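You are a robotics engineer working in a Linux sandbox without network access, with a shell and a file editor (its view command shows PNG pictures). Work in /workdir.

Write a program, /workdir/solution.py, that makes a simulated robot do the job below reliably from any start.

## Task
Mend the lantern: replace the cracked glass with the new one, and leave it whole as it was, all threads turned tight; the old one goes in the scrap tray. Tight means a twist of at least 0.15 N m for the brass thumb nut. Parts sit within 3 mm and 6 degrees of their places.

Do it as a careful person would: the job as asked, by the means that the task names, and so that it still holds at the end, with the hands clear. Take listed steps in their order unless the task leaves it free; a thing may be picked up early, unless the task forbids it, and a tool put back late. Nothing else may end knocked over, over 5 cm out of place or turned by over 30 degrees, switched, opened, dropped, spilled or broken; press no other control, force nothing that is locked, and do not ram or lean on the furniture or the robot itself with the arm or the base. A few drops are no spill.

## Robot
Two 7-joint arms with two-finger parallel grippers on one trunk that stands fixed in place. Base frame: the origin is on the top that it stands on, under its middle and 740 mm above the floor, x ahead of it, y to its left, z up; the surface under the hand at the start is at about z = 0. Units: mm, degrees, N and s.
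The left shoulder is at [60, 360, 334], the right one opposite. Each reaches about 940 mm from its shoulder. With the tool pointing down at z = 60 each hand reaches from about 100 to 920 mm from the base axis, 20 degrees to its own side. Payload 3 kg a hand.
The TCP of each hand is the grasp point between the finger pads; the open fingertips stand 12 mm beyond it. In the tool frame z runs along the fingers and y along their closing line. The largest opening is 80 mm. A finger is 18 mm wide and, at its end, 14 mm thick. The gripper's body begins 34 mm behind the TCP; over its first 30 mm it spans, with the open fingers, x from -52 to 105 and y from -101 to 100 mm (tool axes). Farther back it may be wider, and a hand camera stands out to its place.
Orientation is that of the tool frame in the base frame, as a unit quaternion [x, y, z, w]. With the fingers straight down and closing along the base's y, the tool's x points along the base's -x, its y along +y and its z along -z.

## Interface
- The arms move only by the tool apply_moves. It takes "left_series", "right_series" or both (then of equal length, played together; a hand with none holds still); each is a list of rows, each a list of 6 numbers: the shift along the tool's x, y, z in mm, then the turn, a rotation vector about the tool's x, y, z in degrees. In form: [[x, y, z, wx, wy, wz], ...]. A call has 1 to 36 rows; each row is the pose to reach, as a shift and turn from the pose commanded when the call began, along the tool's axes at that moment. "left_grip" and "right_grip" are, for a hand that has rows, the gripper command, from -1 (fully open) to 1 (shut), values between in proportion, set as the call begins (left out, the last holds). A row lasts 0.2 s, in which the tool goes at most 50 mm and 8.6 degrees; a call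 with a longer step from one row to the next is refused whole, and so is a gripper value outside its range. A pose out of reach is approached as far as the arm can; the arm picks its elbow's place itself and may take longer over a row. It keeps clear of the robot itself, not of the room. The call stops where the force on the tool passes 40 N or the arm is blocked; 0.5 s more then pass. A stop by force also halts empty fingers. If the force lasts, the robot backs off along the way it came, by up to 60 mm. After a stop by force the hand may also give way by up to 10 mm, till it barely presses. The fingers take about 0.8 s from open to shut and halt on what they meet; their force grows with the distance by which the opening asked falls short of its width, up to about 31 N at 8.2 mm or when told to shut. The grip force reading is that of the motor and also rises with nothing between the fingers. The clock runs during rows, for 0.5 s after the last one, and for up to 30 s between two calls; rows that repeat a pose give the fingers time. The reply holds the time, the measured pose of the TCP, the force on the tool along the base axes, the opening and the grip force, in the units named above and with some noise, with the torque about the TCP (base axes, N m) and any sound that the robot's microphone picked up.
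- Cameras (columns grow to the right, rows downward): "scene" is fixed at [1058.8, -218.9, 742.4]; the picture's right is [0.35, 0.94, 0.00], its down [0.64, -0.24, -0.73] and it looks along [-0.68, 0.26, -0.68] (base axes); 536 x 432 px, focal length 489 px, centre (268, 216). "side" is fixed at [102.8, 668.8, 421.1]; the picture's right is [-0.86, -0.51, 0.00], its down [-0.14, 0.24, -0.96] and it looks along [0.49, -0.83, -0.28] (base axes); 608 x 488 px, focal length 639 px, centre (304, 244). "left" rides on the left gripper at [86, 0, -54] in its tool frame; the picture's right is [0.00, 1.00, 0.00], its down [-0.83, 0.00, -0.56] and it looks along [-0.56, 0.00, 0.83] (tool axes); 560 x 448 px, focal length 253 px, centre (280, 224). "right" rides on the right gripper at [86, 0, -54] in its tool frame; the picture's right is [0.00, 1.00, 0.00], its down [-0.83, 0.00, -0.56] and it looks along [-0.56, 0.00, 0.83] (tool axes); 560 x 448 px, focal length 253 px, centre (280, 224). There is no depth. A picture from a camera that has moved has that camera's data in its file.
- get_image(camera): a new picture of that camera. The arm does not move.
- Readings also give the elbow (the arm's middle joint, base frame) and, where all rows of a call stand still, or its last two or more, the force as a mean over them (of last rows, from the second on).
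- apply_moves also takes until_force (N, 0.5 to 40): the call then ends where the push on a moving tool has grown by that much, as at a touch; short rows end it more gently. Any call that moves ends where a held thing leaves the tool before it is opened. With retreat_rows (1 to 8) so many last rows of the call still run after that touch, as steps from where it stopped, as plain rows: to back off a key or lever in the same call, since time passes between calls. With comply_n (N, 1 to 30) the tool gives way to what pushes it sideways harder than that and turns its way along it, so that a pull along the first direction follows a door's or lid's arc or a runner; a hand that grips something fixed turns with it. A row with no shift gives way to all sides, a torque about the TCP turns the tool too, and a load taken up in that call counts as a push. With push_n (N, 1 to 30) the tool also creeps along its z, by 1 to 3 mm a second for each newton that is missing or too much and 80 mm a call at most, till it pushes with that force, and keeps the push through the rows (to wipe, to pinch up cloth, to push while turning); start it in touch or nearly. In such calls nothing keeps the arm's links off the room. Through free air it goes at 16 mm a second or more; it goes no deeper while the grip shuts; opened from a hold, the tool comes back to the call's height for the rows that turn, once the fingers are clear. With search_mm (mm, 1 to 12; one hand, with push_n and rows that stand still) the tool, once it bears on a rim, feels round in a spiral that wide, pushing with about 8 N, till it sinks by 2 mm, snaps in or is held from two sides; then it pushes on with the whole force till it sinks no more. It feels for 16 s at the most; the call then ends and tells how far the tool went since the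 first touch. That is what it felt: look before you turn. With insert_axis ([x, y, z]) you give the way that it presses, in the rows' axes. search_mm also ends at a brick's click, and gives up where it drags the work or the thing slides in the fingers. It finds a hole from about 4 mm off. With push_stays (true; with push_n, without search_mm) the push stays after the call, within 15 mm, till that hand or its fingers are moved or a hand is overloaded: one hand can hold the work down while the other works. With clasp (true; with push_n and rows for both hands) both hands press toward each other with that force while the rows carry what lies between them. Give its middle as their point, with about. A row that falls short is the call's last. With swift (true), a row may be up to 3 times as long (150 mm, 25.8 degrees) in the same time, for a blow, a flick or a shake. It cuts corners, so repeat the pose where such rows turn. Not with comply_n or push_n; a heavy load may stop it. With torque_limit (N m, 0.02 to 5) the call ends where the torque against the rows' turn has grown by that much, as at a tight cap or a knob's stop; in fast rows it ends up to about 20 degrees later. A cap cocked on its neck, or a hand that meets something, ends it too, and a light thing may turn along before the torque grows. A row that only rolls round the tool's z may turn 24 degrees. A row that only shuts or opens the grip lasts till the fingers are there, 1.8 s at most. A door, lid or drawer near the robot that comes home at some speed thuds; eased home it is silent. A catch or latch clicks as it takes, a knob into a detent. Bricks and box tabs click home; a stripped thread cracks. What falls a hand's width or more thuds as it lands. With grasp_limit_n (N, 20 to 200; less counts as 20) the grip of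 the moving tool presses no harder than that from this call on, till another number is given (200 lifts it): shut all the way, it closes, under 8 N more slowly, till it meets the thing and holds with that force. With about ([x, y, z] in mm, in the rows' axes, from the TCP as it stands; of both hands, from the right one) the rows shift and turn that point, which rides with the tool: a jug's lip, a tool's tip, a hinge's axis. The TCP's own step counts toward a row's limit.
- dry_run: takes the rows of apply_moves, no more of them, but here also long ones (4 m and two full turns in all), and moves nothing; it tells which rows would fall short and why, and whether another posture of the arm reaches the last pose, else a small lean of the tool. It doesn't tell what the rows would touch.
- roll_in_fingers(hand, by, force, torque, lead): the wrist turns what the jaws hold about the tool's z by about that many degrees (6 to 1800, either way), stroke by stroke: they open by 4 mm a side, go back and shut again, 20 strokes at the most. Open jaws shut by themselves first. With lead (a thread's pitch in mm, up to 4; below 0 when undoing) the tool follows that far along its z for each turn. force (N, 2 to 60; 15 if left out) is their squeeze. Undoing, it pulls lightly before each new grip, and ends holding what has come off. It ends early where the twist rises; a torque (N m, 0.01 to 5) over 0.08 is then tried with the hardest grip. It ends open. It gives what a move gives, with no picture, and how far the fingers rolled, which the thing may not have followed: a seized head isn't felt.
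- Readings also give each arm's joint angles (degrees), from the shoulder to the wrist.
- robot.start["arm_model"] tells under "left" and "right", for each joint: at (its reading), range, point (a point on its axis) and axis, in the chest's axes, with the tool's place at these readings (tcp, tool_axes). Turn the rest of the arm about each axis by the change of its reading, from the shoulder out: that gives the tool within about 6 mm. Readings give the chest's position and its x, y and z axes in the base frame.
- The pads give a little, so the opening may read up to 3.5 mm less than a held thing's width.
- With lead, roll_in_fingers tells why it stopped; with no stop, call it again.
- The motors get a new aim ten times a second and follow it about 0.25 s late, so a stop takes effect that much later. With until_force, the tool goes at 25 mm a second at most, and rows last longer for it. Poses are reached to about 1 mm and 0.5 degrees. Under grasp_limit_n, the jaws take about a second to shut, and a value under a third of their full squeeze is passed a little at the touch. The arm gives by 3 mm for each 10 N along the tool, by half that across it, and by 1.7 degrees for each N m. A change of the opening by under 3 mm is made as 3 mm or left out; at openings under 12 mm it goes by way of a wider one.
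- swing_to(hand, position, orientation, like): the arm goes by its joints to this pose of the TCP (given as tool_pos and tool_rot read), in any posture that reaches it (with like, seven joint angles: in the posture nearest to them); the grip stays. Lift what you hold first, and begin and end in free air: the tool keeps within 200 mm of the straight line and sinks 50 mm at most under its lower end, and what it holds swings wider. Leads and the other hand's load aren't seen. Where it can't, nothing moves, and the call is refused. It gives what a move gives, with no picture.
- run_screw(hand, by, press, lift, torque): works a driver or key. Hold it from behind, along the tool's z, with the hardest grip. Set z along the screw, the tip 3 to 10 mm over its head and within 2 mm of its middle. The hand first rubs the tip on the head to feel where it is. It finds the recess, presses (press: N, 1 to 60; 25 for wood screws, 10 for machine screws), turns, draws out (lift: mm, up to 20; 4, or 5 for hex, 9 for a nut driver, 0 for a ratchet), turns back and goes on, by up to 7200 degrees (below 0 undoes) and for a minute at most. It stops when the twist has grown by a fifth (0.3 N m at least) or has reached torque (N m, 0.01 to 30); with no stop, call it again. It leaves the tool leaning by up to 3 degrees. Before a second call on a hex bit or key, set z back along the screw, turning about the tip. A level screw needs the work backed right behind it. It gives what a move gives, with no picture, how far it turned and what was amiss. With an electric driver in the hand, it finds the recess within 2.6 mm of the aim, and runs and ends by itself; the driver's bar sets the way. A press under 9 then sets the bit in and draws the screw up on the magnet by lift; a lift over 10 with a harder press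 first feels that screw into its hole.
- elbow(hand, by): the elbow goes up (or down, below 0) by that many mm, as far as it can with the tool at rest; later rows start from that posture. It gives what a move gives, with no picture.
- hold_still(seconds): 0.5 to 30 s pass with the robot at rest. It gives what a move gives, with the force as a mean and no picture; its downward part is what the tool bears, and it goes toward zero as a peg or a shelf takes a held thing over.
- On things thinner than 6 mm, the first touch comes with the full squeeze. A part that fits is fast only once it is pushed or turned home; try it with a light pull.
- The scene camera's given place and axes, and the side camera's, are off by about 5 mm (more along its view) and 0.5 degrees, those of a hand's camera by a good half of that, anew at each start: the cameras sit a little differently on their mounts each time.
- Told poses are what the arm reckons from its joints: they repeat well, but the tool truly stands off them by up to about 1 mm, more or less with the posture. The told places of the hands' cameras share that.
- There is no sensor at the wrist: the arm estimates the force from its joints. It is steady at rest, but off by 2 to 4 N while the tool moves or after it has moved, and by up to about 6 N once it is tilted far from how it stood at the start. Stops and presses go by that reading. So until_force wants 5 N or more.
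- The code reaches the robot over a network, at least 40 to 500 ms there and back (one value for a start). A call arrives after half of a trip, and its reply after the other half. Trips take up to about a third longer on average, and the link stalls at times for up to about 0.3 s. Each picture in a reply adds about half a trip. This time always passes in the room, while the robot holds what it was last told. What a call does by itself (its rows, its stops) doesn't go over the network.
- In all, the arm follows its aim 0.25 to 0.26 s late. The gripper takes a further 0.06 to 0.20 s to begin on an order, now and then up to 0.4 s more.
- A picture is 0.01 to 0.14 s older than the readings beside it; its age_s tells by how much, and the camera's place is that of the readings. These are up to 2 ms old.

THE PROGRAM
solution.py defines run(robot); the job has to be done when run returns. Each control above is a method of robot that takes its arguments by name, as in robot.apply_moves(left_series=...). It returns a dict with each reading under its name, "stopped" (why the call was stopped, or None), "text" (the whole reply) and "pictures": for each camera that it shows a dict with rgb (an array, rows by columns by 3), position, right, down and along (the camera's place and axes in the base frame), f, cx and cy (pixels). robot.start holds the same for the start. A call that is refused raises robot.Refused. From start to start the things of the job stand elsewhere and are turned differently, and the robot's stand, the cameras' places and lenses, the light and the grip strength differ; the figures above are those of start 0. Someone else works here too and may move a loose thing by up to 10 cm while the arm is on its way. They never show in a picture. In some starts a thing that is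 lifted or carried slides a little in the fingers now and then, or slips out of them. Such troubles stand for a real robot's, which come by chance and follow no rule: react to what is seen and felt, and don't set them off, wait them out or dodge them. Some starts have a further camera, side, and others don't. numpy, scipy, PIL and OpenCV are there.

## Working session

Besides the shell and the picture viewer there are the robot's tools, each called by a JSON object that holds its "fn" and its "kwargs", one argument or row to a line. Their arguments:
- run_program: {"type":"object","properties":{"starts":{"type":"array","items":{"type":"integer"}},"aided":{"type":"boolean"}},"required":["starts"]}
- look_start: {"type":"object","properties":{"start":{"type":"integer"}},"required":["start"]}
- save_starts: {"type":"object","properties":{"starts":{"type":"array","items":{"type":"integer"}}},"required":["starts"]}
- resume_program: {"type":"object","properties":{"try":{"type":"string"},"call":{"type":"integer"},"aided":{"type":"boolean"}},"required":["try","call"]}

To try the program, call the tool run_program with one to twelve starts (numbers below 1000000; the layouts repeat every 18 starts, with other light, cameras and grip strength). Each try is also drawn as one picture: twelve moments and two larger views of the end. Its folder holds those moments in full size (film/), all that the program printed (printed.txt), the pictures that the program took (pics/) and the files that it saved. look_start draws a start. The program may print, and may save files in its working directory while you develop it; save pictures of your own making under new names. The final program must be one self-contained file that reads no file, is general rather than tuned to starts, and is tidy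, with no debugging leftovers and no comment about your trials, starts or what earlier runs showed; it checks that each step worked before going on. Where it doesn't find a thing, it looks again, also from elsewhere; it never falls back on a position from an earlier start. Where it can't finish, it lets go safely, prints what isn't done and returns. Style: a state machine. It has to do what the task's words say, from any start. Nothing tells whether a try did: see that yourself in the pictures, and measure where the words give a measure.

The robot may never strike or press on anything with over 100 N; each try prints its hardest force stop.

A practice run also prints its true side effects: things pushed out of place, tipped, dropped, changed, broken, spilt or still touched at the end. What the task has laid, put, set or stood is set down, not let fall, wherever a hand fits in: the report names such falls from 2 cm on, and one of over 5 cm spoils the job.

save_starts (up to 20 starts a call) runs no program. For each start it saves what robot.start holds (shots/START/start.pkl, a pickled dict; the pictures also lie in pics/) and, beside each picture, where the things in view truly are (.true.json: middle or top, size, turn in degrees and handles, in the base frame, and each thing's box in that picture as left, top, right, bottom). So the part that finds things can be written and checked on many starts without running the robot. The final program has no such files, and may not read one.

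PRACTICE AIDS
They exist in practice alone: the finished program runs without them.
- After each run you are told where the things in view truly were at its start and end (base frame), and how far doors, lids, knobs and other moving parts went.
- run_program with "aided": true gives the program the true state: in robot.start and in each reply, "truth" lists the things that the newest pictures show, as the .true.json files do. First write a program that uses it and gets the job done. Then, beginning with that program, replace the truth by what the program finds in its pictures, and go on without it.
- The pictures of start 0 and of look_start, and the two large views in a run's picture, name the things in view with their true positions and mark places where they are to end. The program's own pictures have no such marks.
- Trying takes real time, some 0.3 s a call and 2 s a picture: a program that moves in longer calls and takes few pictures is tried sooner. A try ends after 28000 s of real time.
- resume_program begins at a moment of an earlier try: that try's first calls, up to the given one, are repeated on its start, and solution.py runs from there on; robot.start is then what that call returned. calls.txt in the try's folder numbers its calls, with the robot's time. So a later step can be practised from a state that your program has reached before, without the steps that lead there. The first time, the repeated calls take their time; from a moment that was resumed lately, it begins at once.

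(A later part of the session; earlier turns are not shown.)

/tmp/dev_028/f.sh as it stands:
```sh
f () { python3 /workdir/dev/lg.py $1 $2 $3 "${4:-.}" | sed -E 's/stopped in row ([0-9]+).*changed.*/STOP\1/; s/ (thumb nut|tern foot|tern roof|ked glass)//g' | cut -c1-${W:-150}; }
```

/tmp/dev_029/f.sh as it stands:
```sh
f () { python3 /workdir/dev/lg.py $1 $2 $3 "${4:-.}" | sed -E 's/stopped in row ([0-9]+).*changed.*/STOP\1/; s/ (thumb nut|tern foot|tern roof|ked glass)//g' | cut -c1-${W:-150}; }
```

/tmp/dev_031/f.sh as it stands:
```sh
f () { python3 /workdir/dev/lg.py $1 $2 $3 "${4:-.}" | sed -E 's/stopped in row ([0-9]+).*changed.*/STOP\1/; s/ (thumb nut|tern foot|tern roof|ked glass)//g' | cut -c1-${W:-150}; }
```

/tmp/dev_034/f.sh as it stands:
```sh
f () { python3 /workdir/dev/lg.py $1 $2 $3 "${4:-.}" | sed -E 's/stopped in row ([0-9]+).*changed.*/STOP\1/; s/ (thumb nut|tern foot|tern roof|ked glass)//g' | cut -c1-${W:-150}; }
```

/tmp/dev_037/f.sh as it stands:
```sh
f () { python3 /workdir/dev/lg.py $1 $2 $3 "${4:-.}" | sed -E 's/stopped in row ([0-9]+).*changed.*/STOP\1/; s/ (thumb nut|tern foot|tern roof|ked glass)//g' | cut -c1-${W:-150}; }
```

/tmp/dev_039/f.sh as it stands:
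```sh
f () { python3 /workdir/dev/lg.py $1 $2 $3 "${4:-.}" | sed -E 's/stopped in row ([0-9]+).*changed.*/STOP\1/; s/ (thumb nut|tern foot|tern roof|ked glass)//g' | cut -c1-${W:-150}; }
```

```bash
cd /workdir; . dev/f.sh; for r in 040_start277 040_start403 040_start421 040_start439 039_start421 038_start421; do echo == $r; W=130 f $r 60 3000 '^\[[0-9]+\] l |\] +l |blocked' | head -5; done; W=150 f 039_start439 232 250 | grep -v dry; W=150 f 039_start439 355 368
```

```text
== 040_start277
[73] l 2 [336.7 689.5 399.7] y50.1 tilt0.1 e34 F[1.4, -0.6, 0.1] Tz0.08 w80.0 g0.1 
[74] l 0 [545.8 243.1 700. ] y-13.6 tilt0.2 e-1 F[1.2, 1.2, 0.1] Tz0.15 w80.0 g0.1 
[147] r 4 G0.19 [208.6 278.4 151.2] y46.4 tilt0.0 e80 F[1.5, -1.2, 1.2] Tz-0.11 w31.8 g0.0 stopped in row 4 (left hand): the arm w
[147] PRINT UNSCREW: the right arm did not get there: stopped in row 4 (left hand): the arm was blocked (arm near the other arm) 
[480] l 25 G-1.0 [410.4 255.4 219.8] y53.2 tilt0.0 e26 F[0.4, 1.6, 0.3] Tz0.07 w80.0 g0.1 
== 040_start403
[73] l 2 [336.6 689.7 399.8] y50.2 tilt0.1 e34 F[1.2, -1.0, -1.1] Tz0.19 w79.9 g0.0 
[74] l 0 [544.1 235. 699.8] y-14.5 tilt0.1 e-2 F[-1.2, 0.7, -1.3] Tz0.2 w79.9 g0.0 
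[134] r 27 G0.05 [208.8 278.8 223.4] y29.9 tilt0.1 e25 F[-1.8, 1.8, 0.6] Tz0.05 w38.3 g0.0 stopped in row 27 (left hand): the arm 
[134] PRINT UNSCREW: the right arm did not get there: stopped in row 27 (left hand): the arm was blocked (arm near the other arm) 
[477] l 25 G-1.0 [415. 268.7 219.8] y55.8 tilt0.2 e24 F[0.5, -2.1, 0.4] Tz0.04 w79.9 g0.0 
== 040_start421
[73] l 2 [336.2 689.2 399.9] y50.1 tilt0.3 e33 F[0.2, -0.4, -1.5] Tz0.07 w80.0 g0.1 
[74] l 0 [545.3 238.3 700.4] y-14.1 tilt0.4 e-1 F[1.3, -2.1, -2.3] Tz-0.09 w80.0 g0.0 
[161] r 2 [208.5 279.3 150.9] y30.0 tilt0.1 e77 F[-1.4, -1.6, -1.1] Tz-0.1 w31.8 g0.1 stopped in row 2 (left hand): the arm was bl
[161] PRINT UNSCREW: the right arm did not get there: stopped in row 2 (left hand): the arm was blocked (arm near the other arm) 
[481] l 35 G-1.0 [174. 10.3 220.5] y-1.9 tilt0.2 e95 F[1.2, -0.4, 0.5] Tz0.08 w80.0 g0.1 
== 040_start439
[74] l 2 [336.2 689.5 400.5] y50.1 tilt0.2 e34 F[0.4, 1.6, -0.6] Tz0.07 w80.0 g0.1 
[75] l 0 [548.5 255.1 700.1] y-12.1 tilt0.1 e-1 F[1.1, 1.2, -1.7] Tz0.09 w80.0 g0.1 
[143] r 2 [209.4 278.8 165.2] y29.9 tilt0.1 e78 F[0.4, 0.3, 0.2] Tz-0.35 w37.8 g0.0 stopped in row 2 (left hand): the arm was bloc
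[143] PRINT UNSCREW: the right arm did not get there: stopped in row 2 (left hand): the arm was blocked (arm near the other arm) 
[584] l 2 [548.3 255.1 699.8] y-11.9 tilt0.2 e-1 F[0.3, 0.4, -0.4] Tz0.09 w80.0 g0.1 
== 039_start421
[73] l 2 [336.4 689.4 399.8] y50.1 tilt0.1 e35 F[1.1, -1.0, -2.2] Tz-0.02 w80.0 g0.1 
[74] l 0 [550.7 263.2 699.8] y-11.0 tilt0.2 e-1 F[0.6, 0.0, -2.0] Tz-0.1 w80.0 g0.0 
[628] l 36 G-1.0 [154.7 5. 220.3] y-5.0 tilt0.0 e100 F[2.3, -0.9, -0.2] Tz0.05 w80.0 g0.0 
[631] l 12 G-1.0 [155.1 4.6 220.5] y-74.8 tilt0.2 e61 F[-0.4, -1.9, 0.6] Tz-0.03 w80.0 g0.1 
[634] l 12 G-1.0 [155. 4.8 220.2] y-145.0 tilt0.3 e32 F[-1.4, -1.2, -0.9] Tz0.04 w80.0 g0.0 
== 038_start421
[73] l 2 [336.7 689.3 400.1] y50.1 tilt0.1 e34 F[1.1, -2.0, -0.5] Tz0.0 w80.0 g0.1 
[74] l 0 [545. 240.1 700. ] y-13.8 tilt0.3 e-2 F[1.3, -0.4, -1.7] Tz-0.03 w80.0 g0.1 
[415] l 2 [545. 240.3 699.9] y-13.7 tilt0.4 e-2 F[0.6, -1.6, -1.6] Tz-0.02 w80.0 g0.1 
[416] l 0 [314.7 -70.6 700.2] y-59.3 tilt0.3 e-3 F[1.7, -0.8, -1.3] Tz0.02 w80.0 g0.1 
[604] l 2 [315.4 -70.1 700. ] y-59.3 tilt0.2 e-3 F[2.2, -1.4, -0.9] Tz-0.16 w80.0 g0.1 
[232] fit NUT [32] [200.6 -57.2 0. ] y41.2 t0.0 d[-1.2 -1.3 0. ] s1.00 ok [201.0, -57.0, 6.0] y63.0 t0 | [210.0, 279.0, 137.0] y-136.0 t0 
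[234] r 21 G0.05 [212. 277.4 211.1] y9.6 tilt0.2 e64 F[2.0, -2.0, -1.1] Tz-0.23 w37.6 g0.1 
[235] fit LANTERN [33] [250. 316.8 0. ] y43.9 t0.0 d[-0.2 0.3 0. ] s0.97 ok [250.0, 317.0, 71.0] y-136.0 t0 
[236] r 4 [210.2 278.2 177.2] y9.6 tilt0.3 e83 F[-0.1, 0.5, -0.9] Tz-0.12 w37.6 g0.1 
[237] r 2 [210.9 278.9 176.2] y9.9 tilt0.2 e83 F[0.9, 0.8, -0.6] Tz-0.15 w37.6 g0.1 
[238] r 2 [210.6 279.2 176.2] y9.9 tilt0.2 e83 F[0.9, 0.5, -0.5] Tz-0.13 w37.6 g0.2 
[239] fit LANTERN [34] [250.6 317.3 0. ] y43.9 t0.0 d[0.6 0.5 0. ] s0.93 ok [250.0, 317.0, 71.0] y-136.0 t0 
[240] r 4 [209.9 279.2 176.7] y79.9 tilt0.1 e111 F[2.1, -0.2, 0.6] Tz0.03 w37.6 g0.0 
[241] fit NUT [34, 35] [210.4 278.6 131.1] y43.9 t0.0 d[ 0. -0. 0.1] s0.97 ok [201.0, -57.0, 6.0] y63.0 t0 | [210.0, 279.0, 137.0] y-136.0 t0 
[242] r 11 [210.6 278.3 165.6] y9.6 tilt0.0 e80 F[-0.6, -1.5, 1.0] Tz-0.22 w37.6 g0.1 
[243] r 2 [210.6 278.3 165.7] y9.6 tilt0.0 e80 F[-0.5, -1.5, 0.9] Tz-0.22 w37.6 g0.0 
[244] r 2 [209.9 279.8 165.4] y9.8 tilt0.0 e80 F[0.0, -1.1, 0.7] Tz-0.15 w37.6 g0.0 
[245] r 5 {'until_force': 7.0} [210.4 279.3 151. ] y9.8 tilt0.0 e81 F[-0.1, -0.8, -0.3] Tz-0.16 w37.6 g0.1 
[246] r 1 G1.0 [210.5 279. 151. ] y10.2 tilt0.1 e82 F[0.2, -1.9, 1.1] Tz0.12 w23.4 g32.8 
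[247] r 20 {'torque_limit': 0.4} [210.2 278.8 151. ] y25.7 tilt0.1 e88 F[-0.2, -0.8, 0.7] Tz-0.12 w22.3 g32.4 stopped in row 5 (right hand): the torqu
[248] r 5 [210.2 278.8 151. ] y39.3 tilt0.1 e93 F[0.4, -1.4, 0.3] Tz-0.19 w22.3 g32.7 
[249] fit LANTERN [36] [250.6 317.3 0. ] y43.9 t0.0 d[0.5 0.5 0. ] s0.90 ok [250.0, 317.0, 71.0] y-136.0 t0 
[250] r 3 G0.19 [210. 279.1 150.9] y9.3 tilt0.0 e82 F[0.7, -0.9, -0.5] Tz-0.05 w32.3 g0.1 
[355] r 4 G1.0 [210.1 276.6 151.6] y79.7 tilt0.5 e120 F[0.5, -1.8, -0.8] Tz-0.13 w22.6 g32.9 
[356] r 4 G0.19 [210.1 276.6 151.6] y9.1 tilt0.5 e86 F[2.2, -0.8, 2.9] Tz-0.26 w32.6 g0.1 
[357] r 4 G1.0 [210. 276.7 151.8] y79.9 tilt0.5 e120 F[0.3, -1.1, 1.0] Tz-0.01 w24.1 g33.1 
[358] r 4 G0.19 [209.9 276.7 151.6] y9.1 tilt0.4 e86 F[-1.0, 0.2, 0.7] Tz-0.07 w32.1 g0.1 
[359] r 4 G1.0 [210.4 276.5 151.7] y79.7 tilt0.5 e120 F[1.0, -0.6, -1.1] Tz-0.17 w22.6 g32.9 
[360] r 4 G0.19 [209.8 276.9 151.6] y9.3 tilt0.4 e87 F[0.8, -1.1, -1.4] Tz-0.08 w32.6 g0.0 
[361] r 4 G1.0 [210.4 276.5 151.7] y79.9 tilt0.2 e120 F[-1.7, -1.3, 1.0] Tz0.0 w24.2 g33.3 
[362] r 2 [210.6 276.3 154. ] y79.6 tilt0.2 e120 F[-0.4, -1.3, 0.3] Tz-0.25 w24.2 g33.1 
[363] r 5 {'until_force': 12.0} [210. 276. 169.6] y79.6 tilt0.1 e118 F[-1.2, 1.1, 0.3] Tz-0.26 w24.2 g32.8 
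[364] fit NUT [52] [209.8 275.9 154.9] y79.6 t0.3 d[ 0.2 -0.1 0.4] s0.98 ok [201.0, -57.0, 6.0] y63.0 t0 | [210.0, 276.0, 161.0] y-53.0 t0 
[365] r 3 [209.8 276. 186.9] y79.6 tilt0.2 e115 F[0.5, -0.5, 0.5] Tz-0.17 w24.2 g33.3 ['right hand out of reach, approached as far as the arm can: row
[365] PRINT UNSCREW: the right arm did not get there: out of reach 
[366] dry r 0/1 at [210. 276. 197.] y80 roll-3 to [210. 276. 197.] y80 the other arm 
[368] r 17 {'until_force': 15.0} [210.8 241.2 191.2] y79.6 tilt0.3 e114 F[-0.2, 0.5, -1.7] Tz-0.21 w0.0 g25.8 stopped in row 8 (right hand): the held 
[368] PRINT RECOVER: the nut left the fingers 
[368] STATE SEARCH nut dry 72 real 745 cpu 8 
```

```bash
cd /workdir; . dev/f.sh; W=170 f 040_start439 200 3000 'STATE|PRINT' | cut -c1-150 | head -70
```

```text
[271] STATE PUT_ASIDE nut dry 110 real 331 cpu 7 
[283] STATE UNSCREW nut dry 111 real 370 cpu 9 
[416] PRINT INJECTED DROP beside [322.2 360.7 175. ] 
[416] PRINT UNSCREW: the nut left the fingers 
[419] STATE SEARCH nut dry 114 real 604 cpu 10 
[483] PRINT noted nut TABLE [322.1 359.8 6. ] tilt 0 axis 0 [322.0, 360.0, 6.0] y140.0 t0 | [366.0, -118.0, 6.0] y-84.0 t0 
[483] STATE MAKE_ROOM nut dry 162 real 651 cpu 14 
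[500] PRINT MAKE_ROOM: the lantern does not slide 
[503] STATE MAKE_ROOM nut dry 165 real 682 cpu 14 
[520] PRINT MAKE_ROOM: the right arm did not get there: out of reach 
[524] STATE MAKE_ROOM nut dry 169 real 712 cpu 14 
[545] PRINT MAKE_ROOM: the right arm did not get there: out of reach 
[548] STATE PICK_UP nut dry 174 real 742 cpu 14 
[561] STATE PUT_ASIDE nut dry 175 real 760 cpu 16 
[572] STATE PUT_BACK None dry 176 real 803 cpu 17 
[593] PRINT PUT_BACK: the right arm finds no way 
[596] STATE PUT_BACK None dry 193 real 822 cpu 18 
[604] PRINT PUT_BACK: the right arm finds no way 
[607] STATE PUT_BACK None dry 202 real 828 cpu 18 
[615] PRINT PUT_BACK: the right arm finds no way 
[618] STATE PICK_UP roof dry 211 real 835 cpu 18 
[627] PRINT PICK_UP: the right arm finds no way 
[630] STATE PICK_UP roof dry 220 real 842 cpu 18 
[638] PRINT PICK_UP: the right arm finds no way 
[640] STATE PICK_UP roof dry 229 real 846 cpu 19 
[648] PRINT PICK_UP: the right arm finds no way 
[650] STATE PICK_UP roof dry 238 real 852 cpu 19 
[658] PRINT PICK_UP: the right arm finds no way 
[660] STATE PICK_UP roof dry 247 real 858 cpu 19 
[668] PRINT PICK_UP: the right arm finds no way 
[670] STATE PICK_UP roof dry 256 real 864 cpu 19 
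[678] PRINT PICK_UP: the right arm finds no way 
[680] STATE PICK_UP roof dry 265 real 870 cpu 20 
[688] PRINT PICK_UP: the right arm finds no way 
[690] STATE PICK_UP roof dry 274 real 876 cpu 20 
[698] PRINT PICK_UP: the right arm finds no way 
[700] STATE PICK_UP roof dry 283 real 882 cpu 20 
[701] PRINT Not done: the cracked glass is not in its place; the new glass is not in its place; the nut is not tight; the nut is not tight; the lanter
```

```bash
cd /workdir; . dev/f.sh; W=170 f 040_start431 100 3000 'STATE|PRINT' | cut -c1-130 | sed -n 1,75p
```

```text
[181] STATE PUT_ASIDE nut dry 8 real 292 cpu 5 
[191] STATE UNSCREW nut dry 9 real 318 cpu 7 
[323] PRINT INJECTED DROP tray [ 356.1 -153.8 120. ] 
[323] PRINT UNSCREW: the nut left the fingers 
[326] STATE SEARCH nut dry 12 real 536 cpu 8 
[345] PRINT noted nut TABLE [ 356. -154.6 6. ] tilt 0 axis 0 [356.0, -155.0, 6.0] y140.0 t0 | [521.0, -10.0, 6.0] y-42.0 t0 
[345] STATE PICK_UP roof dry 18 real 560 cpu 10 
[359] STATE PUT_ASIDE roof dry 19 real 574 cpu 10 
[368] STATE PICK_UP cracked glass dry 20 real 593 cpu 11 
[382] STATE SCRAP cracked glass dry 21 real 611 cpu 11 
[392] STATE PICK_UP new glass dry 22 real 633 cpu 12 
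[404] STATE SEAT_GLASS new glass dry 23 real 647 cpu 12 
[415] STATE PICK_UP roof dry 24 real 671 cpu 13 
[428] STATE SEAT_ROOF roof dry 25 real 686 cpu 13 
[444] STATE PICK_UP nut dry 28 real 714 cpu 14 
[458] STATE SET_NUT nut dry 29 real 730 cpu 15 
[473] PRINT INJECTED DROP beside [221.6 -16.7 175. ] 
[473] PRINT SET_NUT: the nut left the fingers 
[476] STATE SEARCH nut dry 32 real 758 cpu 15 
[494] PRINT noted nut TABLE [222.7 -17.2 6. ] tilt 0 axis 0 [356.0, -155.0, 6.0] y140.0 t0 | [223.0, -18.0, 6.0] y-135.0 t0 
[494] STATE MAKE_ROOM nut dry 38 real 782 cpu 17 
[511] PRINT MAKE_ROOM: the lantern does not slide 
[514] STATE MAKE_ROOM nut dry 41 real 807 cpu 17 
[532] STATE SEARCH nut dry 43 real 838 cpu 17 
[550] PRINT noted nut TABLE [222.7 -17.3 6. ] tilt 0 axis 0 [356.0, -155.0, 6.0] y140.0 t0 | [223.0, -18.0, 6.0] y-135.0 t0 
[550] STATE PICK_UP nut dry 49 real 862 cpu 18 
[562] STATE PUT_ASIDE nut dry 50 real 877 cpu 19 
[573] STATE PUT_BACK None dry 51 real 909 cpu 20 
[589] STATE PICK_UP nut dry 53 real 936 cpu 21 
[603] STATE SET_NUT nut dry 54 real 951 cpu 21 
[621] STATE TIGHTEN nut dry 55 real 983 cpu 22 
[869] PRINT A nut is tight: it bore 0.38 N m. 
[873] STATE PICK_UP nut dry 56 real 1380 cpu 23 
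[873] PRINT PICK_UP: the right arm finds no way 
[876] STATE PICK_UP nut dry 57 real 1384 cpu 25 
[876] PRINT PICK_UP: the right arm finds no way 
[879] STATE MAKE_ROOM nut dry 58 real 1387 cpu 26 
[895] STATE SEARCH nut dry 60 real 1413 cpu 26 
[913] PRINT noted nut TABLE [ 356.2 -154.6 6. ] tilt 0 axis 0 [356.0, -155.0, 6.0] y140.0 t0 | [270.0, 59.0, 137.0] y123.0 t0 
[913] STATE PICK_UP nut dry 66 real 1431 cpu 28 
[913] PRINT PICK_UP: the right arm finds no way 
[915] STATE PICK_UP nut dry 67 real 1434 cpu 29 
[915] PRINT PICK_UP: the right arm finds no way 
[917] STATE MAKE_ROOM nut dry 68 real 1437 cpu 31 
[935] STATE SEARCH nut dry 70 real 1462 cpu 31 
[953] PRINT noted nut TABLE [ 356. -154.7 6. ] tilt 0 axis 0 [356.0, -155.0, 6.0] y140.0 t0 | [246.0, 94.0, 137.0] y123.0 t0 
[953] STATE PICK_UP nut dry 76 real 1482 cpu 33 
[953] PRINT PICK_UP: the right arm finds no way 
[955] STATE PICK_UP nut dry 77 real 1486 cpu 34 
[955] PRINT PICK_UP: the right arm finds no way 
[957] STATE PICK_UP nut dry 78 real 1489 cpu 36 
[971] PRINT PICK_UP: the left arm finds no way 
[973] STATE PICK_UP nut dry 83 real 1510 cpu 38 
[973] PRINT PICK_UP: the right arm finds no way 
[975] STATE PUT_BACK None dry 84 real 1515 cpu 39 
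[996] STATE MAKE_ROOM nut dry 87 real 1552 cpu 39 
[1014] STATE SEARCH nut dry 89 real 1578 cpu 40 
[1033] PRINT noted nut TABLE [ 356. -154.7 6. ] tilt 0 axis 0 [356.0, -155.0, 6.0] y140.0 t0 | [280.0, 60.0, 137.0] y125.0 t0 
[1033] STATE PICK_UP nut dry 95 real 1597 cpu 41 
[1033] PRINT PICK_UP: the right arm finds no way 
[1035] STATE PICK_UP nut dry 96 real 1600 cpu 42 
[1035] PRINT PICK_UP: the right arm finds no way 
[1037] STATE PICK_UP nut dry 97 real 1603 cpu 44 
[1037] PRINT PICK_UP: the left arm finds no way 
[1039] STATE PICK_UP nut dry 98 real 1607 cpu 45 
[1039] PRINT PICK_UP: the right arm finds no way 
[1041] STATE PUT_BACK None dry 99 real 1611 cpu 46 
[1059] STATE PICK_UP nut dry 101 real 1638 cpu 46 
[1059] PRINT PICK_UP: the right arm finds no way 
[1062] STATE PICK_UP nut dry 102 real 1644 cpu 48 
[1062] PRINT PICK_UP: the left arm finds no way 
[1065] STATE PICK_UP nut dry 103 real 1648 cpu 49 
[1065] PRINT PICK_UP: the right arm finds no way 
[1067] STATE PICK_UP nut dry 104 real 1653 cpu 50 
[1067] PRINT PICK_UP: the right arm finds no way 
```

```bash
cd /workdir; . dev/f.sh; W=200 f 040_start439 483 548 | grep -v "guesses" | cut -c1-200 | awk 'NR<=60'; echo; W=200 f 040_start431 500 512
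```

```text
[483] fit NUT [61, 62, 63] [322.1 359.8 -0.3] y0.0 t0.0 d[ -0.6 3.8 -12.9] s0.87 ok [322.0, 360.0, 6.0] y140.0 t0 | [366.0, -118.0, 6.0] y-84.0 t0 
[483] fit NUT_UNDERSIDE [61, 62, 63] [322.1 359.8 -0.3] y0.0 t0.0 d[ -0.6 3.8 -12.9] s0.83 ok [322.0, 360.0, 6.0] y140.0 t0 | [366.0, -118.0, 6.0] y-84.0 t0 
[483] fit NUT [61, 62, 63] [322.1 359.8 -0.3] y0.0 t0.0 d[ 0.4 -0.1 -0.9] s0.87 ok [322.0, 360.0, 6.0] y140.0 t0 | [366.0, -118.0, 6.0] y-84.0 t0 
[483] fit NUT_UNDERSIDE [61, 62, 63] [322.1 359.8 -0.3] y0.0 t0.0 d[ 0.4 -0.1 -0.9] s0.85 ok [322.0, 360.0, 6.0] y140.0 t0 | [366.0, -118.0, 6.0] y-84.0 t0 
[483] fit NUT [61, 62, 63] [322.1 359.8 -0.3] y0.0 t0.0 d[ 0.5 -0. -0.3] s0.87 ok [322.0, 360.0, 6.0] y140.0 t0 | [366.0, -118.0, 6.0] y-84.0 t0 
[483] fit NUT_UNDERSIDE [61, 62, 63] [322.1 359.8 -0.3] y0.0 t0.0 d[ 0.5 0. -0.3] s0.85 ok [322.0, 360.0, 6.0] y140.0 t0 | [366.0, -118.0, 6.0] y-84.0 t0 
[483] fit NUT [61] [321.6 359.7 -0.1] y0.0 t2.5 d[-0.5 -0. 0.2] s0.85 ok [322.0, 360.0, 6.0] y140.0 t0 | [366.0, -118.0, 6.0] y-84.0 t0 
[483] fit NUT_UNDERSIDE [61] [321.5 359.7 -0.3] y0.0 t2.7 d[-0.6 -0. -0. ] s0.62 BAD [322.0, 360.0, 6.0] y140.0 t0 | [366.0, -118.0, 6.0] y-84.0 t0 
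[483] fit NUT [62] [321.9 360.1 -0.5] y-0.0 t2.0 d[-0.2 0.4 -0.2] s0.85 ok [322.0, 360.0, 6.0] y140.0 t0 | [366.0, -118.0, 6.0] y-84.0 t0 
[483] fit NUT_UNDERSIDE [62] [321.8 360. -0.4] y-0.0 t1.8 d[-0.3 0.3 -0.1] s0.75 ok [322.0, 360.0, 6.0] y140.0 t0 | [366.0, -118.0, 6.0] y-84.0 t0 
[483] fit NUT [63] [318.1 358.4 -4.5] y0.5 t13.8 d[-4. -1.4 -4.2] s0.95 ok [322.0, 360.0, 6.0] y140.0 t0 | [366.0, -118.0, 6.0] y-84.0 t0 
[483] fit NUT_UNDERSIDE [63] [317.3 358.4 -5.3] y0.5 t16.4 d[-4.8 -1.3 -5. ] s0.69 ok [322.0, 360.0, 6.0] y140.0 t0 | [366.0, -118.0, 6.0] y-84.0 t0 
[483] PRINT noted nut TABLE [322.1 359.8 6. ] tilt 0 axis 0 [322.0, 360.0, 6.0] y140.0 t0 | [366.0, -118.0, 6.0] y-84.0 t0 
[483] STATE MAKE_ROOM nut dry 162 real 651 cpu 14 
[485] r 13 G0.03 [247.3 312.7 241.3] y-222.1 tilt0.3 e74 F[-0.6, 0.0, -2.4] Tz-0.09 w38.8 g0.0 
[486] fit LANTERN [64] [246.5 313.1 0. ] y-133.1 t0.0 d[-0.3 0.6 0. ] s0.73 ok [246.0, 313.0, 71.0] y-133.0 t0 
[487] r 2 [246.1 313.1 241.1] y-223.1 tilt0.3 e72 F[-0.6, -0.3, -2.7] Tz-0.14 w38.8 g0.0 
[488] r 2 [246. 312.9 241.1] y-223.1 tilt0.4 e74 F[-0.2, 0.8, -1.7] Tz-0.02 w38.8 g0.1 
[489] r 2 [247.3 313.4 240.6] y-223.5 tilt0.3 e73 F[0.0, 0.2, -1.6] Tz-0.04 w38.8 g0.0 
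[490] r 16 {'until_force': 7.0} [247.1 313.3 165.9] y-223.4 tilt0.3 e79 F[-1.2, -1.8, 1.3] Tz-0.13 w38.8 g0.1 
[491] fit LANTERN [65] [246.4 313.1 0. ] y-132.8 t0.0 d[-0.1 -0.1 0. ] s0.81 ok [246.0, 313.0, 71.0] y-133.0 t0 
[492] r 2 [247. 313.3 165.5] y-223.0 tilt0.3 e79 F[-0.9, -2.4, 0.8] Tz-0.16 w38.8 g0.1 
[493] r 2 [245.8 312.5 166.3] y-222.6 tilt0.3 e79 F[-1.6, -2.4, -0.1] Tz-0.1 w38.8 g0.0 
[494] r 2 [246.6 313.2 166.1] y-222.8 tilt0.3 e80 F[-0.8, -2.2, -2.1] Tz0.0 w38.8 g0.1 
[495] r 1 G1.0 [246.6 313.2 166.2] y-222.8 tilt0.3 e80 F[-1.3, -2.3, -2.0] Tz-0.03 w27.6 g32.6 
[497] r 27 {'until_force': 20.0} [195.6 264.1 168.3] y-223.6 tilt0.7 e90 F[1.0, -1.0, -1.3] Tz-0.08 w27.5 g33.3 STOP22
[498] r 1 G-0.5 [195.9 264.5 168.1] y-223.6 tilt0.7 e90 F[0.6, -0.3, -1.8] Tz-0.04 w60.4 g0.0 
[499] r 9 [195.7 263.8 253.5] y-223.6 tilt0.7 e76 F[0.3, -0.7, -1.6] Tz-0.24 w60.4 g0.1 
[500] fit LANTERN [66] [198.9 259.9 0. ] y-145.2 t0.0 d[ 1.9 -5.8 0. ] s0.81 ok [199.0, 260.0, 71.0] y-144.0 t0 
[500] PRINT MAKE_ROOM: the lantern does not slide 
[501] r 1 G-0.7 [195.7 263.8 253.4] y-223.6 tilt0.7 e76 F[0.2, -0.8, -1.5] Tz-0.24 w70.4 g0.1 
[503] r 3 {'until_force': 15.0} [195.5 263.8 263. ] y-223.6 tilt0.7 e73 F[1.7, -0.5, -0.8] Tz-0.17 w70.4 g0.0 
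[503] STATE MAKE_ROOM nut dry 165 real 682 cpu 14 
[505] r 7 G0.03 [198.5 259.7 240.8] y-235.3 tilt0.4 e72 F[1.4, -0.1, 0.6] Tz-0.05 w38.4 g0.1 
[506] fit LANTERN [67] [198.8 260. 0. ] y-144.4 t0.0 d[-0. 0.1 0. ] s0.85 ok [199.0, 260.0, 71.0] y-144.0 t0 
[507] r 2 [198.9 260.3 240.5] y-234.3 tilt0.3 e74 F[0.2, 0.0, 0.8] Tz-0.15 w38.4 g0.0 
[508] r 2 [198.7 259.3 241.6] y-234.3 tilt0.3 e73 F[0.8, 0.3, 0.3] Tz-0.18 w38.4 g0.0 
[509] r 2 [198.9 260.1 241.3] y-234.6 tilt0.1 e72 F[-0.2, -1.1, -0.8] Tz-0.11 w38.4 g0.1 
[510] r 16 {'until_force': 7.0} [198.9 259.8 165.3] y-234.6 tilt0.3 e85 F[-0.3, 0.3, 1.8] Tz-0.08 w38.4 g0.0 
[511] fit LANTERN [68] [198.9 259.9 0. ] y-144.6 t0.0 d[ 0.1 -0.1 0. ] s0.81 ok [199.0, 260.0, 71.0] y-144.0 t0 
[512] r 2 [199. 260. 166.6] y-234.6 tilt0.3 e84 F[-0.4, 0.3, 1.2] Tz-0.15 w38.4 g0.1 
[513] r 2 [199. 259.8 166.5] y-234.6 tilt0.3 e85 F[-0.1, 0.0, 1.7] Tz-0.1 w38.4 g0.0 
[514] r 2 [199. 260.1 165.2] y-234.6 tilt0.1 e85 F[1.2, -0.5, 1.9] Tz-0.31 w38.4 g0.1 
[515] r 1 G1.0 [199. 260. 165.2] y-234.6 tilt0.1 e85 F[1.6, -1.0, 2.0] Tz-0.4 w27.6 g32.9 
[517] r 14 {'until_force': 20.0} [166. 236.1 165.7] y-235.3 tilt0.3 e82 F[6.3, -1.3, 2.8] Tz-0.14 w27.6 g33.1 
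[518] r 2 [166. 236.1 165.7] y-235.3 tilt0.3 e82 F[6.3, -1.2, 2.7] Tz-0.15 w27.6 g32.7 
[519] r 1 G-0.5 [166.1 236.2 165.6] y-235.3 tilt0.3 e83 F[0.8, -1.4, 2.2] Tz-0.09 w59.6 g0.1 
[520] r 9 [163.2 235.9 242.8] y-235.3 tilt0.3 e66 F[0.9, -1.6, 0.2] Tz-0.12 w59.6 g0.0 ['right hand out of reach, approached as far as the arm can: row 8 (row 8: the arm would meet the other arm; shor
[520] PRINT MAKE_ROOM: the right arm did not get there: out of reach 
[521] r 1 G-0.7 [163.3 235.9 242.6] y-235.3 tilt0.3 e66 F[1.1, -1.6, 0.2] Tz-0.12 w69.6 g0.1 
[522] dry r 0/1 at [163. 236. 253.] y125 roll-45 to [163. 236. 253.] y125 the other arm 
[524] r 17 {'until_force': 15.0} [219.8 180.3 253.2] y-235.3 tilt0.3 e39 F[-0.2, -0.3, -0.6] Tz-0.33 w69.6 g0.1 
[524] STATE MAKE_ROOM nut dry 169 real 712 cpu 14 
[526] r 8 G0.03 [164.9 235.6 241.1] y-235.3 tilt0.3 e66 F[-1.0, -0.7, -1.0] Tz-0.17 w38.6 g0.1 
[527] fit LANTERN [69] [173.1 231.1 0. ] y-157.0 t0.0 d[ 7.7 -4.6 0. ] s0.82 ok [171.0, 230.0, 71.0] y-160.0 t0 
[529] r 5 G0.03 [173.2 232. 240.5] y-246.6 tilt0.3 e61 F[0.7, -0.3, 0.7] Tz0.01 w38.6 g0.2 
[530] fit LANTERN [70] [172. 230.1 0. ] y-158.9 t0.0 d[-1.2 -1. 0. ] s0.94 ok [171.0, 230.0, 71.0] y-160.0 t0 
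[531] r 2 [171.6 230.1 241.4] y-249.3 tilt0.3 e60 F[0.7, 0.1, 0.6] Tz-0.07 w38.6 g0.0 
[532] r 2 [171.7 230.1 241.3] y-248.8 tilt0.3 e60 F[0.9, -0.4, 0.7] Tz0.1 w38.6 g0.0 
[533] r 2 [171.8 230. 240. ] y-248.8 tilt0.3 e59 F[1.1, -0.6, 1.2] Tz0.01 w38.6 g0.0 

[500] r 2 [314.4 -36.6 240.8] y44.2 tilt0.2 e3 F[-0.2, 0.3, -1.4] Tz-0.2 w38.9 g0.0 
[501] r 16 {'until_force': 7.0} [314.9 -36.8 165.8] y44.0 tilt0.1 e1 F[0.7, -0.1, 1.7] Tz0.02 w38.9 g0.0 
[502] fit LANTERN [90] [315.3 -36.2 0. ] y-225.9 t0.0 d[0.4 0.5 0. ] s0.79 ok [315.0, -37.0, 71.0] y134.0 t0 
[503] r 2 [315.2 -35.8 166.4] y44.0 tilt0.3 e1 F[-0.4, 0.4, -0.1] Tz-0.12 w38.9 g0.0 
[504] r 2 [315.3 -35.7 166.5] y44.0 tilt0.2 e0 F[-0.8, -0.5, -0.7] Tz-0.08 w38.9 g0.0 
[505] r 2 [314.6 -37.4 165.4] y44.2 tilt0.3 e0 F[1.6, 0.4, 0.0] Tz-0.19 w38.9 g0.0 
[506] r 1 G1.0 [315.3 -37.6 165.6] y44.2 tilt0.3 e1 F[0.1, -0.9, 0.7] Tz-0.28 w27.6 g34.8 
[508] r 28 {'until_force': 20.0} [337.6 -23.3 167.9] y44.4 tilt0.3 e0 F[0.1, 2.2, 0.4] Tz-0.13 w27.6 g35.0 STOP10
[509] r 1 G-0.5 [337.3 -24.4 165.7] y44.4 tilt0.3 e1 F[0.0, -0.2, 0.3] Tz-0.16 w59.6 g0.1 
[510] r 9 [337.6 -24. 250.7] y44.4 tilt0.3 e1 F[1.8, -0.9, -0.7] Tz-0.04 w59.6 g0.1 
[511] fit LANTERN [91] [333.3 -24.8 0. ] y-227.2 t0.0 d[-5.1 -1.5 0. ] s0.83 ok [334.0, -26.0, 71.0] y134.0 t0 
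[511] PRINT MAKE_ROOM: the lantern does not slide 
[512] r 1 G-0.7 [337.5 -24.1 250.5] y44.4 tilt0.3 e1 F[1.8, -0.9, -0.7] Tz-0.06 w69.6 g0.0 
```

```bash
cd /workdir; . dev/f.sh; W=150 f 040_start403 100 3000 'STATE|PRINT' | head -50
```

```text
[134] PRINT UNSCREW: the right arm did not get there: stopped in row 27 (left hand): the arm was blocked (arm near the other arm) 
[137] STATE UNSCREW nut dry 109 real 86 cpu 5 
[274] STATE PUT_ASIDE nut dry 120 real 315 cpu 7 
[285] STATE UNSCREW nut dry 121 real 352 cpu 9 
[412] STATE PUT_ASIDE nut dry 122 real 554 cpu 10 
[422] STATE PICK_UP roof dry 123 real 592 cpu 12 
[437] STATE PUT_ASIDE roof dry 124 real 611 cpu 12 
[447] STATE PICK_UP cracked glass dry 125 real 634 cpu 13 
[463] STATE PUT_ASIDE cracked glass dry 129 real 657 cpu 14 
[472] STATE PICK_UP cracked glass dry 130 real 681 cpu 15 
[492] PRINT PICK_UP: the cracked glass does not stand where it should 
[494] STATE SEARCH cracked glass dry 136 real 706 cpu 16 
[781] PRINT PARK: the right arm cannot rise 
[827] PRINT PARK: the right arm cannot rise 
[873] PRINT PARK: the right arm cannot rise 
[919] PRINT PARK: the right arm cannot rise 
[1038] PRINT noted cracked glass TABLE [380.1 279.5 55. ] tilt 0 axis 0 glass [23.0, 198.0, 55.0] y-44.0 t0 | [380.0, 279.0, 55.0] y109.0 t0 
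[1038] STATE PICK_UP cracked glass dry 624 real 985 cpu 33 
[1053] STATE SCRAP cracked glass dry 626 real 1008 cpu 34 
[1063] STATE PICK_UP new glass dry 627 real 1031 cpu 35 
[1078] STATE SEAT_GLASS new glass dry 629 real 1053 cpu 36 
[1260] STATE PICK_UP roof dry 794 real 1291 cpu 44 
[1272] STATE SEAT_ROOF roof dry 795 real 1304 cpu 44 
[1297] STATE PICK_UP nut dry 809 real 1329 cpu 45 
[1311] STATE SET_NUT nut dry 810 real 1344 cpu 46 
[1328] STATE TIGHTEN nut dry 811 real 1380 cpu 46 
[1550] PRINT A nut is tight: it bore 0.35 N m. 
[1554] STATE PICK_UP nut dry 812 real 1748 cpu 48 
[1562] PRINT PICK_UP: the nut does not stand where it should 
[1565] STATE SEARCH nut dry 814 real 1762 cpu 49 
[1589] PRINT noted nut TABLE [ 211.2 -120.7 6. ] tilt 0 axis 0 [212.0, -121.0, 6.0] y71.0 t0 | [207.0, 275.0, 137.0] y155.0 t0 
[1589] STATE PICK_UP nut dry 821 real 1790 cpu 50 
[1602] STATE PUT_ASIDE nut dry 822 real 1806 cpu 50 
[1611] STATE PICK_UP nut dry 823 real 1832 cpu 55 
[1627] STATE SET_NUT nut dry 825 real 1853 cpu 56 
[1726] STATE TIGHTEN nut dry 905 real 1967 cpu 60 
[1936] PRINT A nut is tight: it bore 0.31 N m. 
[1940] PRINT INJECTED yaw -114.14467956550641 
[1940] STATE PUT_BACK None dry 906 real 2362 cpu 62 
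[1958] STATE INSPECT None dry 908 real 2391 cpu 62 
[2036] STATE DONE None dry 982 real 2428 cpu 64 
[2036] PRINT The lantern is mended, and the cracked glass is in the tray. 
```

```bash
cd /workdir; . dev/f.sh; W=200 f 040_start403 468 494 | grep -v "dry " ; W=200 f 040_start403 494 1038 'guesses|\] +[rl] |^\[[0-9]+\] [rl] ' | head -50
```

```text
[468] r 5 {'until_force': 7.0} [380.1 278.9 107.3] y87.4 tilt0.3 e39 F[1.8, 2.0, -1.0] Tz0.1 w55.3 g36.2 
[469] r 15 {'until_force': 6.0} [380. 278.4 97.6] y87.4 tilt0.3 e38 F[-2.6, 1.5, 1.2] Tz0.12 w55.3 g35.8 STOP12
[470] r 1 G-0.8 [380. 278.3 97.5] y87.4 tilt0.3 e38 F[-2.3, 1.3, 0.9] Tz0.11 w75.2 g0.0 
[471] r 8 [379.3 278.5 170.8] y87.4 tilt0.3 e37 F[1.7, 1.0, -2.4] Tz-0.08 w75.2 g0.1 
[472] fit GLASS [62] [379.7 278.7 0. ] y87.4 t0.0 d[-0.3 0.5 0. ] s0.67 ok glass [23.0, 198.0, 55.0] y-44.0 t0 | [380.0, 279.0, 55.0] y109.0 t0 
[474] r 7 [379.7 278.2 380.2] y87.4 tilt0.3 e26 F[0.7, 2.3, -1.2] Tz0.32 w75.2 g0.0 
[475] r 0 [ 450.2 -179.6 400.1] y24.6 tilt0.1 e-24 F[0.7, 2.6, -0.3] Tz-0.03 w75.2 g0.0 
[477] l 25 G-1.0 [415. 268.7 219.8] y55.8 tilt0.2 e24 F[0.5, -2.1, 0.4] Tz0.04 w79.9 g0.0 
[480] l 12 G-1.0 [415.4 268.8 220.2] y-14.2 tilt0.3 e-1 F[-1.0, -0.2, -1.0] Tz0.09 w79.9 g0.0 
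[483] l 12 G-1.0 [415.3 268.9 219.7] y-84.2 tilt0.2 e-26 F[-0.3, -0.1, -0.9] Tz0.03 w79.9 g0.1 
[484] fit GLASS [63, 64, 65] [380. 279.5 0. ] y87.4 t0.0 d[0.3 0.8 0. ] s0.75 ok [ 0.5 -1.5 1.5 0. -0.1 -0.2] glass [23.0, 198.0, 55.0] y-44.0 t0 | [380.0, 279.0, 55.0] y109.0 t0 
[486] l 8 G-1.0 [379.9 278.3 172.4] y-74.5 tilt0.3 e-24 F[-1.6, 0.2, -0.3] Tz0.18 w79.9 g0.0 
[487] fit GLASS [66] [380.1 280. 0. ] y87.4 t0.0 d[0.4 1.3 0. ] s0.79 ok glass [23.0, 198.0, 55.0] y-44.0 t0 | [380.0, 279.0, 55.0] y109.0 t0 
[488] l 2 [380.3 279.8 171.1] y-74.4 tilt0.2 e-24 F[-0.5, -0.1, -1.8] Tz0.18 w79.9 g0.1 
[489] l 2 [379.7 280.1 172.7] y-74.0 tilt0.1 e-24 F[-1.2, 0.8, -0.6] Tz0.08 w79.9 g0.1 
[490] l 2 [380.7 279.8 171.8] y-74.0 tilt0.1 e-25 F[0.8, -1.9, -0.7] Tz0.06 w79.9 g0.1 
[491] l 16 {'until_force': 7.0} [380.1 279.9 97.2] y-74.0 tilt0.1 e-6 F[0.4, -1.3, -1.4] Tz0.22 w79.9 g0.0 
[492] fit GLASS [67] [379.2 281.1 0. ] y87.4 t0.0 d[-0.9 1.1 0. ] s0.36 BAD glass [23.0, 198.0, 55.0] y-44.0 t0 | [380.0, 279.0, 55.0] y109.0 t0 
[492] guesses cracked glass [67] ['[377.1 282.2 55. ] t0 s0.73', '[293.2 325.5 55. ] t0 s0.64', '[333.5 346.7 55. ] t0 s0.40'] glass [23.0, 198.0, 55.0] y-44.0 t0 | [380.0, 279.0, 55.0] y109.0 t0 
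[492] fit GLASS [67] [379. 281. 0.] y0.0 t0.0 d[ 1.9 -1.1 0. ] s0.41 BAD glass [23.0, 198.0, 55.0] y-44.0 t0 | [380.0, 279.0, 55.0] y109.0 t0 
[492] fit GLASS [67] [294. 324.5 0. ] y0.0 t0.0 d[ 0.7 -1. 0. ] s0.04 BAD glass [23.0, 198.0, 55.0] y-44.0 t0 | [380.0, 279.0, 55.0] y109.0 t0 
[492] fit GLASS [67] [333.5 345.6 0. ] y0.0 t0.0 d[ 0. -1.1 0. ] s0.14 BAD glass [23.0, 198.0, 55.0] y-44.0 t0 | [380.0, 279.0, 55.0] y109.0 t0 
[492] PRINT PICK_UP: the cracked glass does not stand where it should 
[494] l 3 {'until_force': 15.0} [379.9 280.3 107.4] y-74.5 tilt0.1 e-9 F[1.3, 0.1, -1.9] Tz0.14 w79.9 g0.0 
[494] l 3 {'until_force': 15.0} [379.9 280.3 107.4] y-74.5 tilt0.1 e-9 F[1.3, 0.1, -1.9] Tz0.14 w79.9 g0.0 
[496] l 9 [380.5 279.1 379.7] y-74.4 tilt0.1 e-38 F[0.9, 0.0, -0.2] Tz0.03 w79.9 g0.0 
[497] l 0 [336.8 689.4 399.9] y49.8 tilt0.3 e35 F[0.0, -0.6, -1.1] Tz0.03 w79.9 g0.1 
[499] r 19 G-1.0 [325.6 172.4 450. ] y63.8 tilt0.2 e16 F[-0.4, 2.6, -0.2] Tz0.08 w79.9 g0.0 
[510] r 10 G-1.0 [260. 262.2 449.5] y8.8 tilt0.3 e91 F[0.8, -0.8, 0.3] Tz0.19 w79.9 g0.1 
[513] r 20 G-1.0 [475.4 209.3 449.6] y-216.4 tilt0.2 e78 F[0.6, 2.2, -0.9] Tz0.08 w79.9 g0.1 
[514] guesses cracked glass [68, 69, 70] ['[257.9 279.8 34.5] t84 s0.56', '[280.1 297.6 36.9] t80 s0.51', '[264.3 283. 61.7] t34 s0.46'] glass [23.0, 198.0, 55.0] y-44.0 t0 | [380.0, 279.0, 55.0] y109
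[516] r 19 G-1.0 [256.3 278.7 182.2] y-216.8 tilt0.2 e183 F[1.6, 1.1, 1.0] Tz0.19 w79.9 g0.1 
[517] r 0 {'hand': 'right', 'by': 300.0} [256.3 279.1 182.3] y-216.8 tilt0.2 e71 F[-1.4, 1.1, -0.2] Tz0.4 w79.9 g0.1 ['right hand out of reach, approached as far as the arm can: row 1'] 
[530] r 9 G-1.0 [256.3 278.8 182.5] y-262.0 tilt0.1 e54 F[-0.8, 2.0, -1.5] Tz0.26 w79.9 g0.2 
[546] r 16 G-1.0 [256.1 278.4 182.5] y27.9 tilt0.2 e55 F[-1.0, 0.5, -0.8] Tz0.28 w79.9 g0.0 
[547] guesses cracked glass [71, 72, 73] ['[269.5 289.3 44.9] t73 s0.60', '[259.8 264.5 60.5] t40 s0.47', '[229.1 287.6 47.1] t73 s0.47'] glass [23.0, 198.0, 55.0] y-44.0 t0 | [380.0, 279.0, 55.0] y10
[547] guesses cracked glass [71, 72, 73] ['[237.2 269.7 55. ] t0 s0.46', '[279.4 266.1 55. ] t0 s0.35', '[292.2 295.8 55. ] t0 s0.29'] glass [23.0, 198.0, 55.0] y-44.0 t0 | [380.0, 279.0, 55.0] y109.0
[553] r 25 G-1.0 [278. 296.8 184.9] y-218.2 tilt0.2 e97 F[0.7, 1.9, -0.2] Tz0.25 w79.9 g0.1 
[564] r 21 G-1.0 [278.2 296.6 184.3] y46.9 tilt0.3 e75 F[0.0, 0.6, -1.5] Tz0.13 w79.9 g0.1 
[567] r 9 G-1.0 [278.1 296.8 185. ] y1.7 tilt0.2 e72 F[-0.1, 1.2, -1.1] Tz0.1 w79.9 g0.0 
[568] guesses cracked glass [74, 75, 76] ['[266.6 293.8 35.3] t86 s0.55', '[293.9 277.5 97.9] t53 s0.49', '[237.7 286.1 47.6] t72 s0.49'] glass [23.0, 198.0, 55.0] y-44.0 t0 | [380.0, 279.0, 55.0] y10
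[568] guesses cracked glass [74, 75, 76] ['[267.6 273.3 55. ] t0 s0.42', '[292.7 309. 55. ] t0 s0.25'] glass [23.0, 198.0, 55.0] y-44.0 t0 | [380.0, 279.0, 55.0] y109.0 t0 
[723] r 6 G-1.0 [262.8 282.5 209.1] y2.3 tilt0.2 e72 F[-1.0, 3.5, -2.8] Tz0.17 w79.9 g0.1 
[726] r 11 [186.2 39.3 210.1] y2.6 tilt0.0 e-50 F[-0.3, 2.4, 0.9] Tz-0.07 w79.9 g0.0 
[728] l 2 [336.5 689.7 399.9] y49.8 tilt0.3 e34 F[-2.5, 0.2, -1.9] Tz0.09 w79.9 g0.1 
[729] l 0 [527.5 182.9 699.9] y-20.4 tilt0.0 e-2 F[1.5, 0.8, 0.4] Tz0.06 w79.9 g0.1 
[731] r 21 G-1.0 [262.3 282.5 210.1] y-217.4 tilt0.1 e98 F[1.2, 0.1, -0.3] Tz-0.01 w79.9 g0.1 
[734] r 12 G-1.0 [262.6 282.8 209.9] y72.5 tilt0.1 e67 F[0.3, 1.5, -0.7] Tz0.35 w79.9 g0.1 
[735] guesses cracked glass [77, 78, 79] ['[273.5 281.8 36.1] t81 s0.56', '[269.3 284.3 67.9] t71 s0.50', '[235.3 281.7 40.3] t77 s0.47'] glass [23.0, 198.0, 55.0] y-44.0 t0 | [380.0, 279.0, 55.0] y10
[735] guesses cracked glass [77, 78, 79] ['[264.9 259.4 55. ] t0 s0.38', '[236.4 268.3 55. ] t0 s0.30', '[281.9 285.3 55. ] t0 s0.29'] glass [23.0, 198.0, 55.0] y-44.0 t0 | [380.0, 279.0, 55.0] y109.0
[827] guesses cracked glass [] [] glass [23.0, 198.0, 55.0] y-44.0 t0 | [380.0, 279.0, 55.0] y109.0 t0 
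[919] guesses cracked glass [] [] glass [23.0, 198.0, 55.0] y-44.0 t0 | [380.0, 279.0, 55.0] y109.0 t0 
[971] r 20 G-1.0 [329.6 283.1 420.2] y-222.6 tilt0.2 e121 F[2.8, 0.7, 1.3] Tz0.15 w79.9 g0.1 
[972] r 0 {'hand': 'right', 'by': 300.0} [329.7 283.1 420.1] y-222.6 tilt0.2 e121 F[2.9, 0.7, 1.3] Tz0.17 w79.9 g0.1 ['right hand out of reach, approached as far as the arm can: row 1'] 
[974] r 0 {'hand': 'right', 'by': 300.0} [329.7 283.1 420.2] y-222.6 tilt0.2 e121 F[2.9, 0.7, 1.2] Tz0.16 w79.9 g0.1 ['right hand out of reach, approached as far as the arm can: row 1'] 
[976] r 11 [222.6 26. 420.2] y-222.6 tilt0.2 e276 F[1.1, 4.0, 1.1] Tz0.31 w79.9 g0.0 
[977] r 0 {'hand': 'right', 'by': 300.0} [222.4 26.3 420. ] y-222.6 tilt0.1 e88 F[-0.2, 0.1, -0.6] Tz0.01 w79.9 g0.0 ['right hand out of reach, approached as far as the arm can: row 1'] 
[979] l 2 [527.6 183.5 700. ] y-20.7 tilt0.0 e-2 F[1.7, 0.7, -0.6] Tz-0.06 w79.9 g0.1 
[980] l 0 [477.3 635.8 700.3] y33.4 tilt0.1 e3 F[0.2, -1.0, -0.8] Tz0.15 w79.9 g0.1 
[1006] r 10 G-1.0 [138.5 213.8 420.5] y82.4 tilt0.1 e-12 F[1.3, 1.9, 0.1] Tz0.18 w79.9 g0.1 
[1017] r 10 G-1.0 [329.5 283. 419.4] y-222.8 tilt0.3 e-52 F[0.1, 1.0, 0.2] Tz0.23 w79.9 g0.0 
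[1018] guesses cracked glass [80, 81, 82] ['[281. 291.9 103. ] t86 s0.57', '[428.6 199.3 58.7] t4 s0.56', '[247.7 263.1 70.5] t19 s0.50'] glass [23.0, 198.0, 55.0] y-44.0 t0 | [380.0, 279.0, 55.0] y10
[1020] r 10 G-1.0 [279.4 291.4 250.8] y-218.5 tilt0.3 e-70 F[0.7, 1.6, 2.1] Tz0.26 w79.9 g0.0 
[1023] r 12 G-1.0 [279. 291.6 250.9] y71.7 tilt0.3 e-72 F[0.4, 0.9, 1.6] Tz0.25 w79.9 g0.1 
[1026] r 12 G-1.0 [278.7 291.3 250.8] y1.4 tilt0.2 e-71 F[-0.5, 0.7, 0.3] Tz0.02 w79.9 g0.0 
[1027] guesses cracked glass [83, 84, 85] ['[275.7 291.5 34.8] t88 s0.55', '[265.6 293.1 72.6] t62 s0.50', '[254.5 273.9 54.5] t55 s0.49'] glass [23.0, 198.0, 55.0] y-44.0 t0 | [380.0, 279.0, 55.0] y1
[1027] guesses cracked glass [83, 84, 85] ['[258.6 269.4 55. ] t0 s0.42', '[295.8 292.1 55. ] t0 s0.29', '[298.1 326.2 55. ] t0 s0.23'] glass [23.0, 198.0, 55.0] y-44.0 t0 | [380.0, 279.0, 55.0] y109.
[1029] r 24 G-1.0 [427. 199.3 206.2] y-208.2 tilt0.2 e-86 F[0.4, 0.8, -1.5] Tz0.27 w79.9 g0.0 
[1032] r 12 G-1.0 [427.5 199.3 206.7] y81.8 tilt0.3 e-115 F[0.3, 0.5, 0.6] Tz0.28 w79.9 g0.0 
[1033] r 0 {'hand': 'right', 'by': 300.0} [427.4 199.2 206.7] y81.8 tilt0.2 e-52 F[-0.3, 1.9, 0.0] Tz0.14 w79.9 g0.0 ['right hand out of reach, approached as far as the arm can: row 1'] 
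[1036] r 15 G-1.0 [427. 199. 206.2] y-13.4 tilt0.3 e-120 F[0.5, 1.8, -0.4] Tz0.32 w79.9 g0.1 
[1037] r 0 {'hand': 'right', 'by': 300.0} [427.2 199.2 206.6] y-13.3 tilt0.3 e-54 F[0.8, 1.4, -1.1] Tz0.12 w79.9 g0.1 ['right hand out of reach, approached as far as the arm can: row 1'] 
[1038] guesses cracked glass [86, 87, 88] ['[402.2 233.8 51.2] t72 s0.42', '[376.3 273.4 65.3] t9 s0.42', '[399. 230.1 106.9] t28 s0.40'] glass [23.0, 198.0, 55.0] y-44.0 t0 | [380.0, 279.0, 55.0] y10
[1038] guesses cracked glass [86, 87, 88] ['[379.3 280.1 55. ] t0 s0.57', '[429. 198.9 55. ] t0 s0.18'] glass [23.0, 198.0, 55.0] y-44.0 t0 | [380.0, 279.0, 55.0] y109.0 t0 
```

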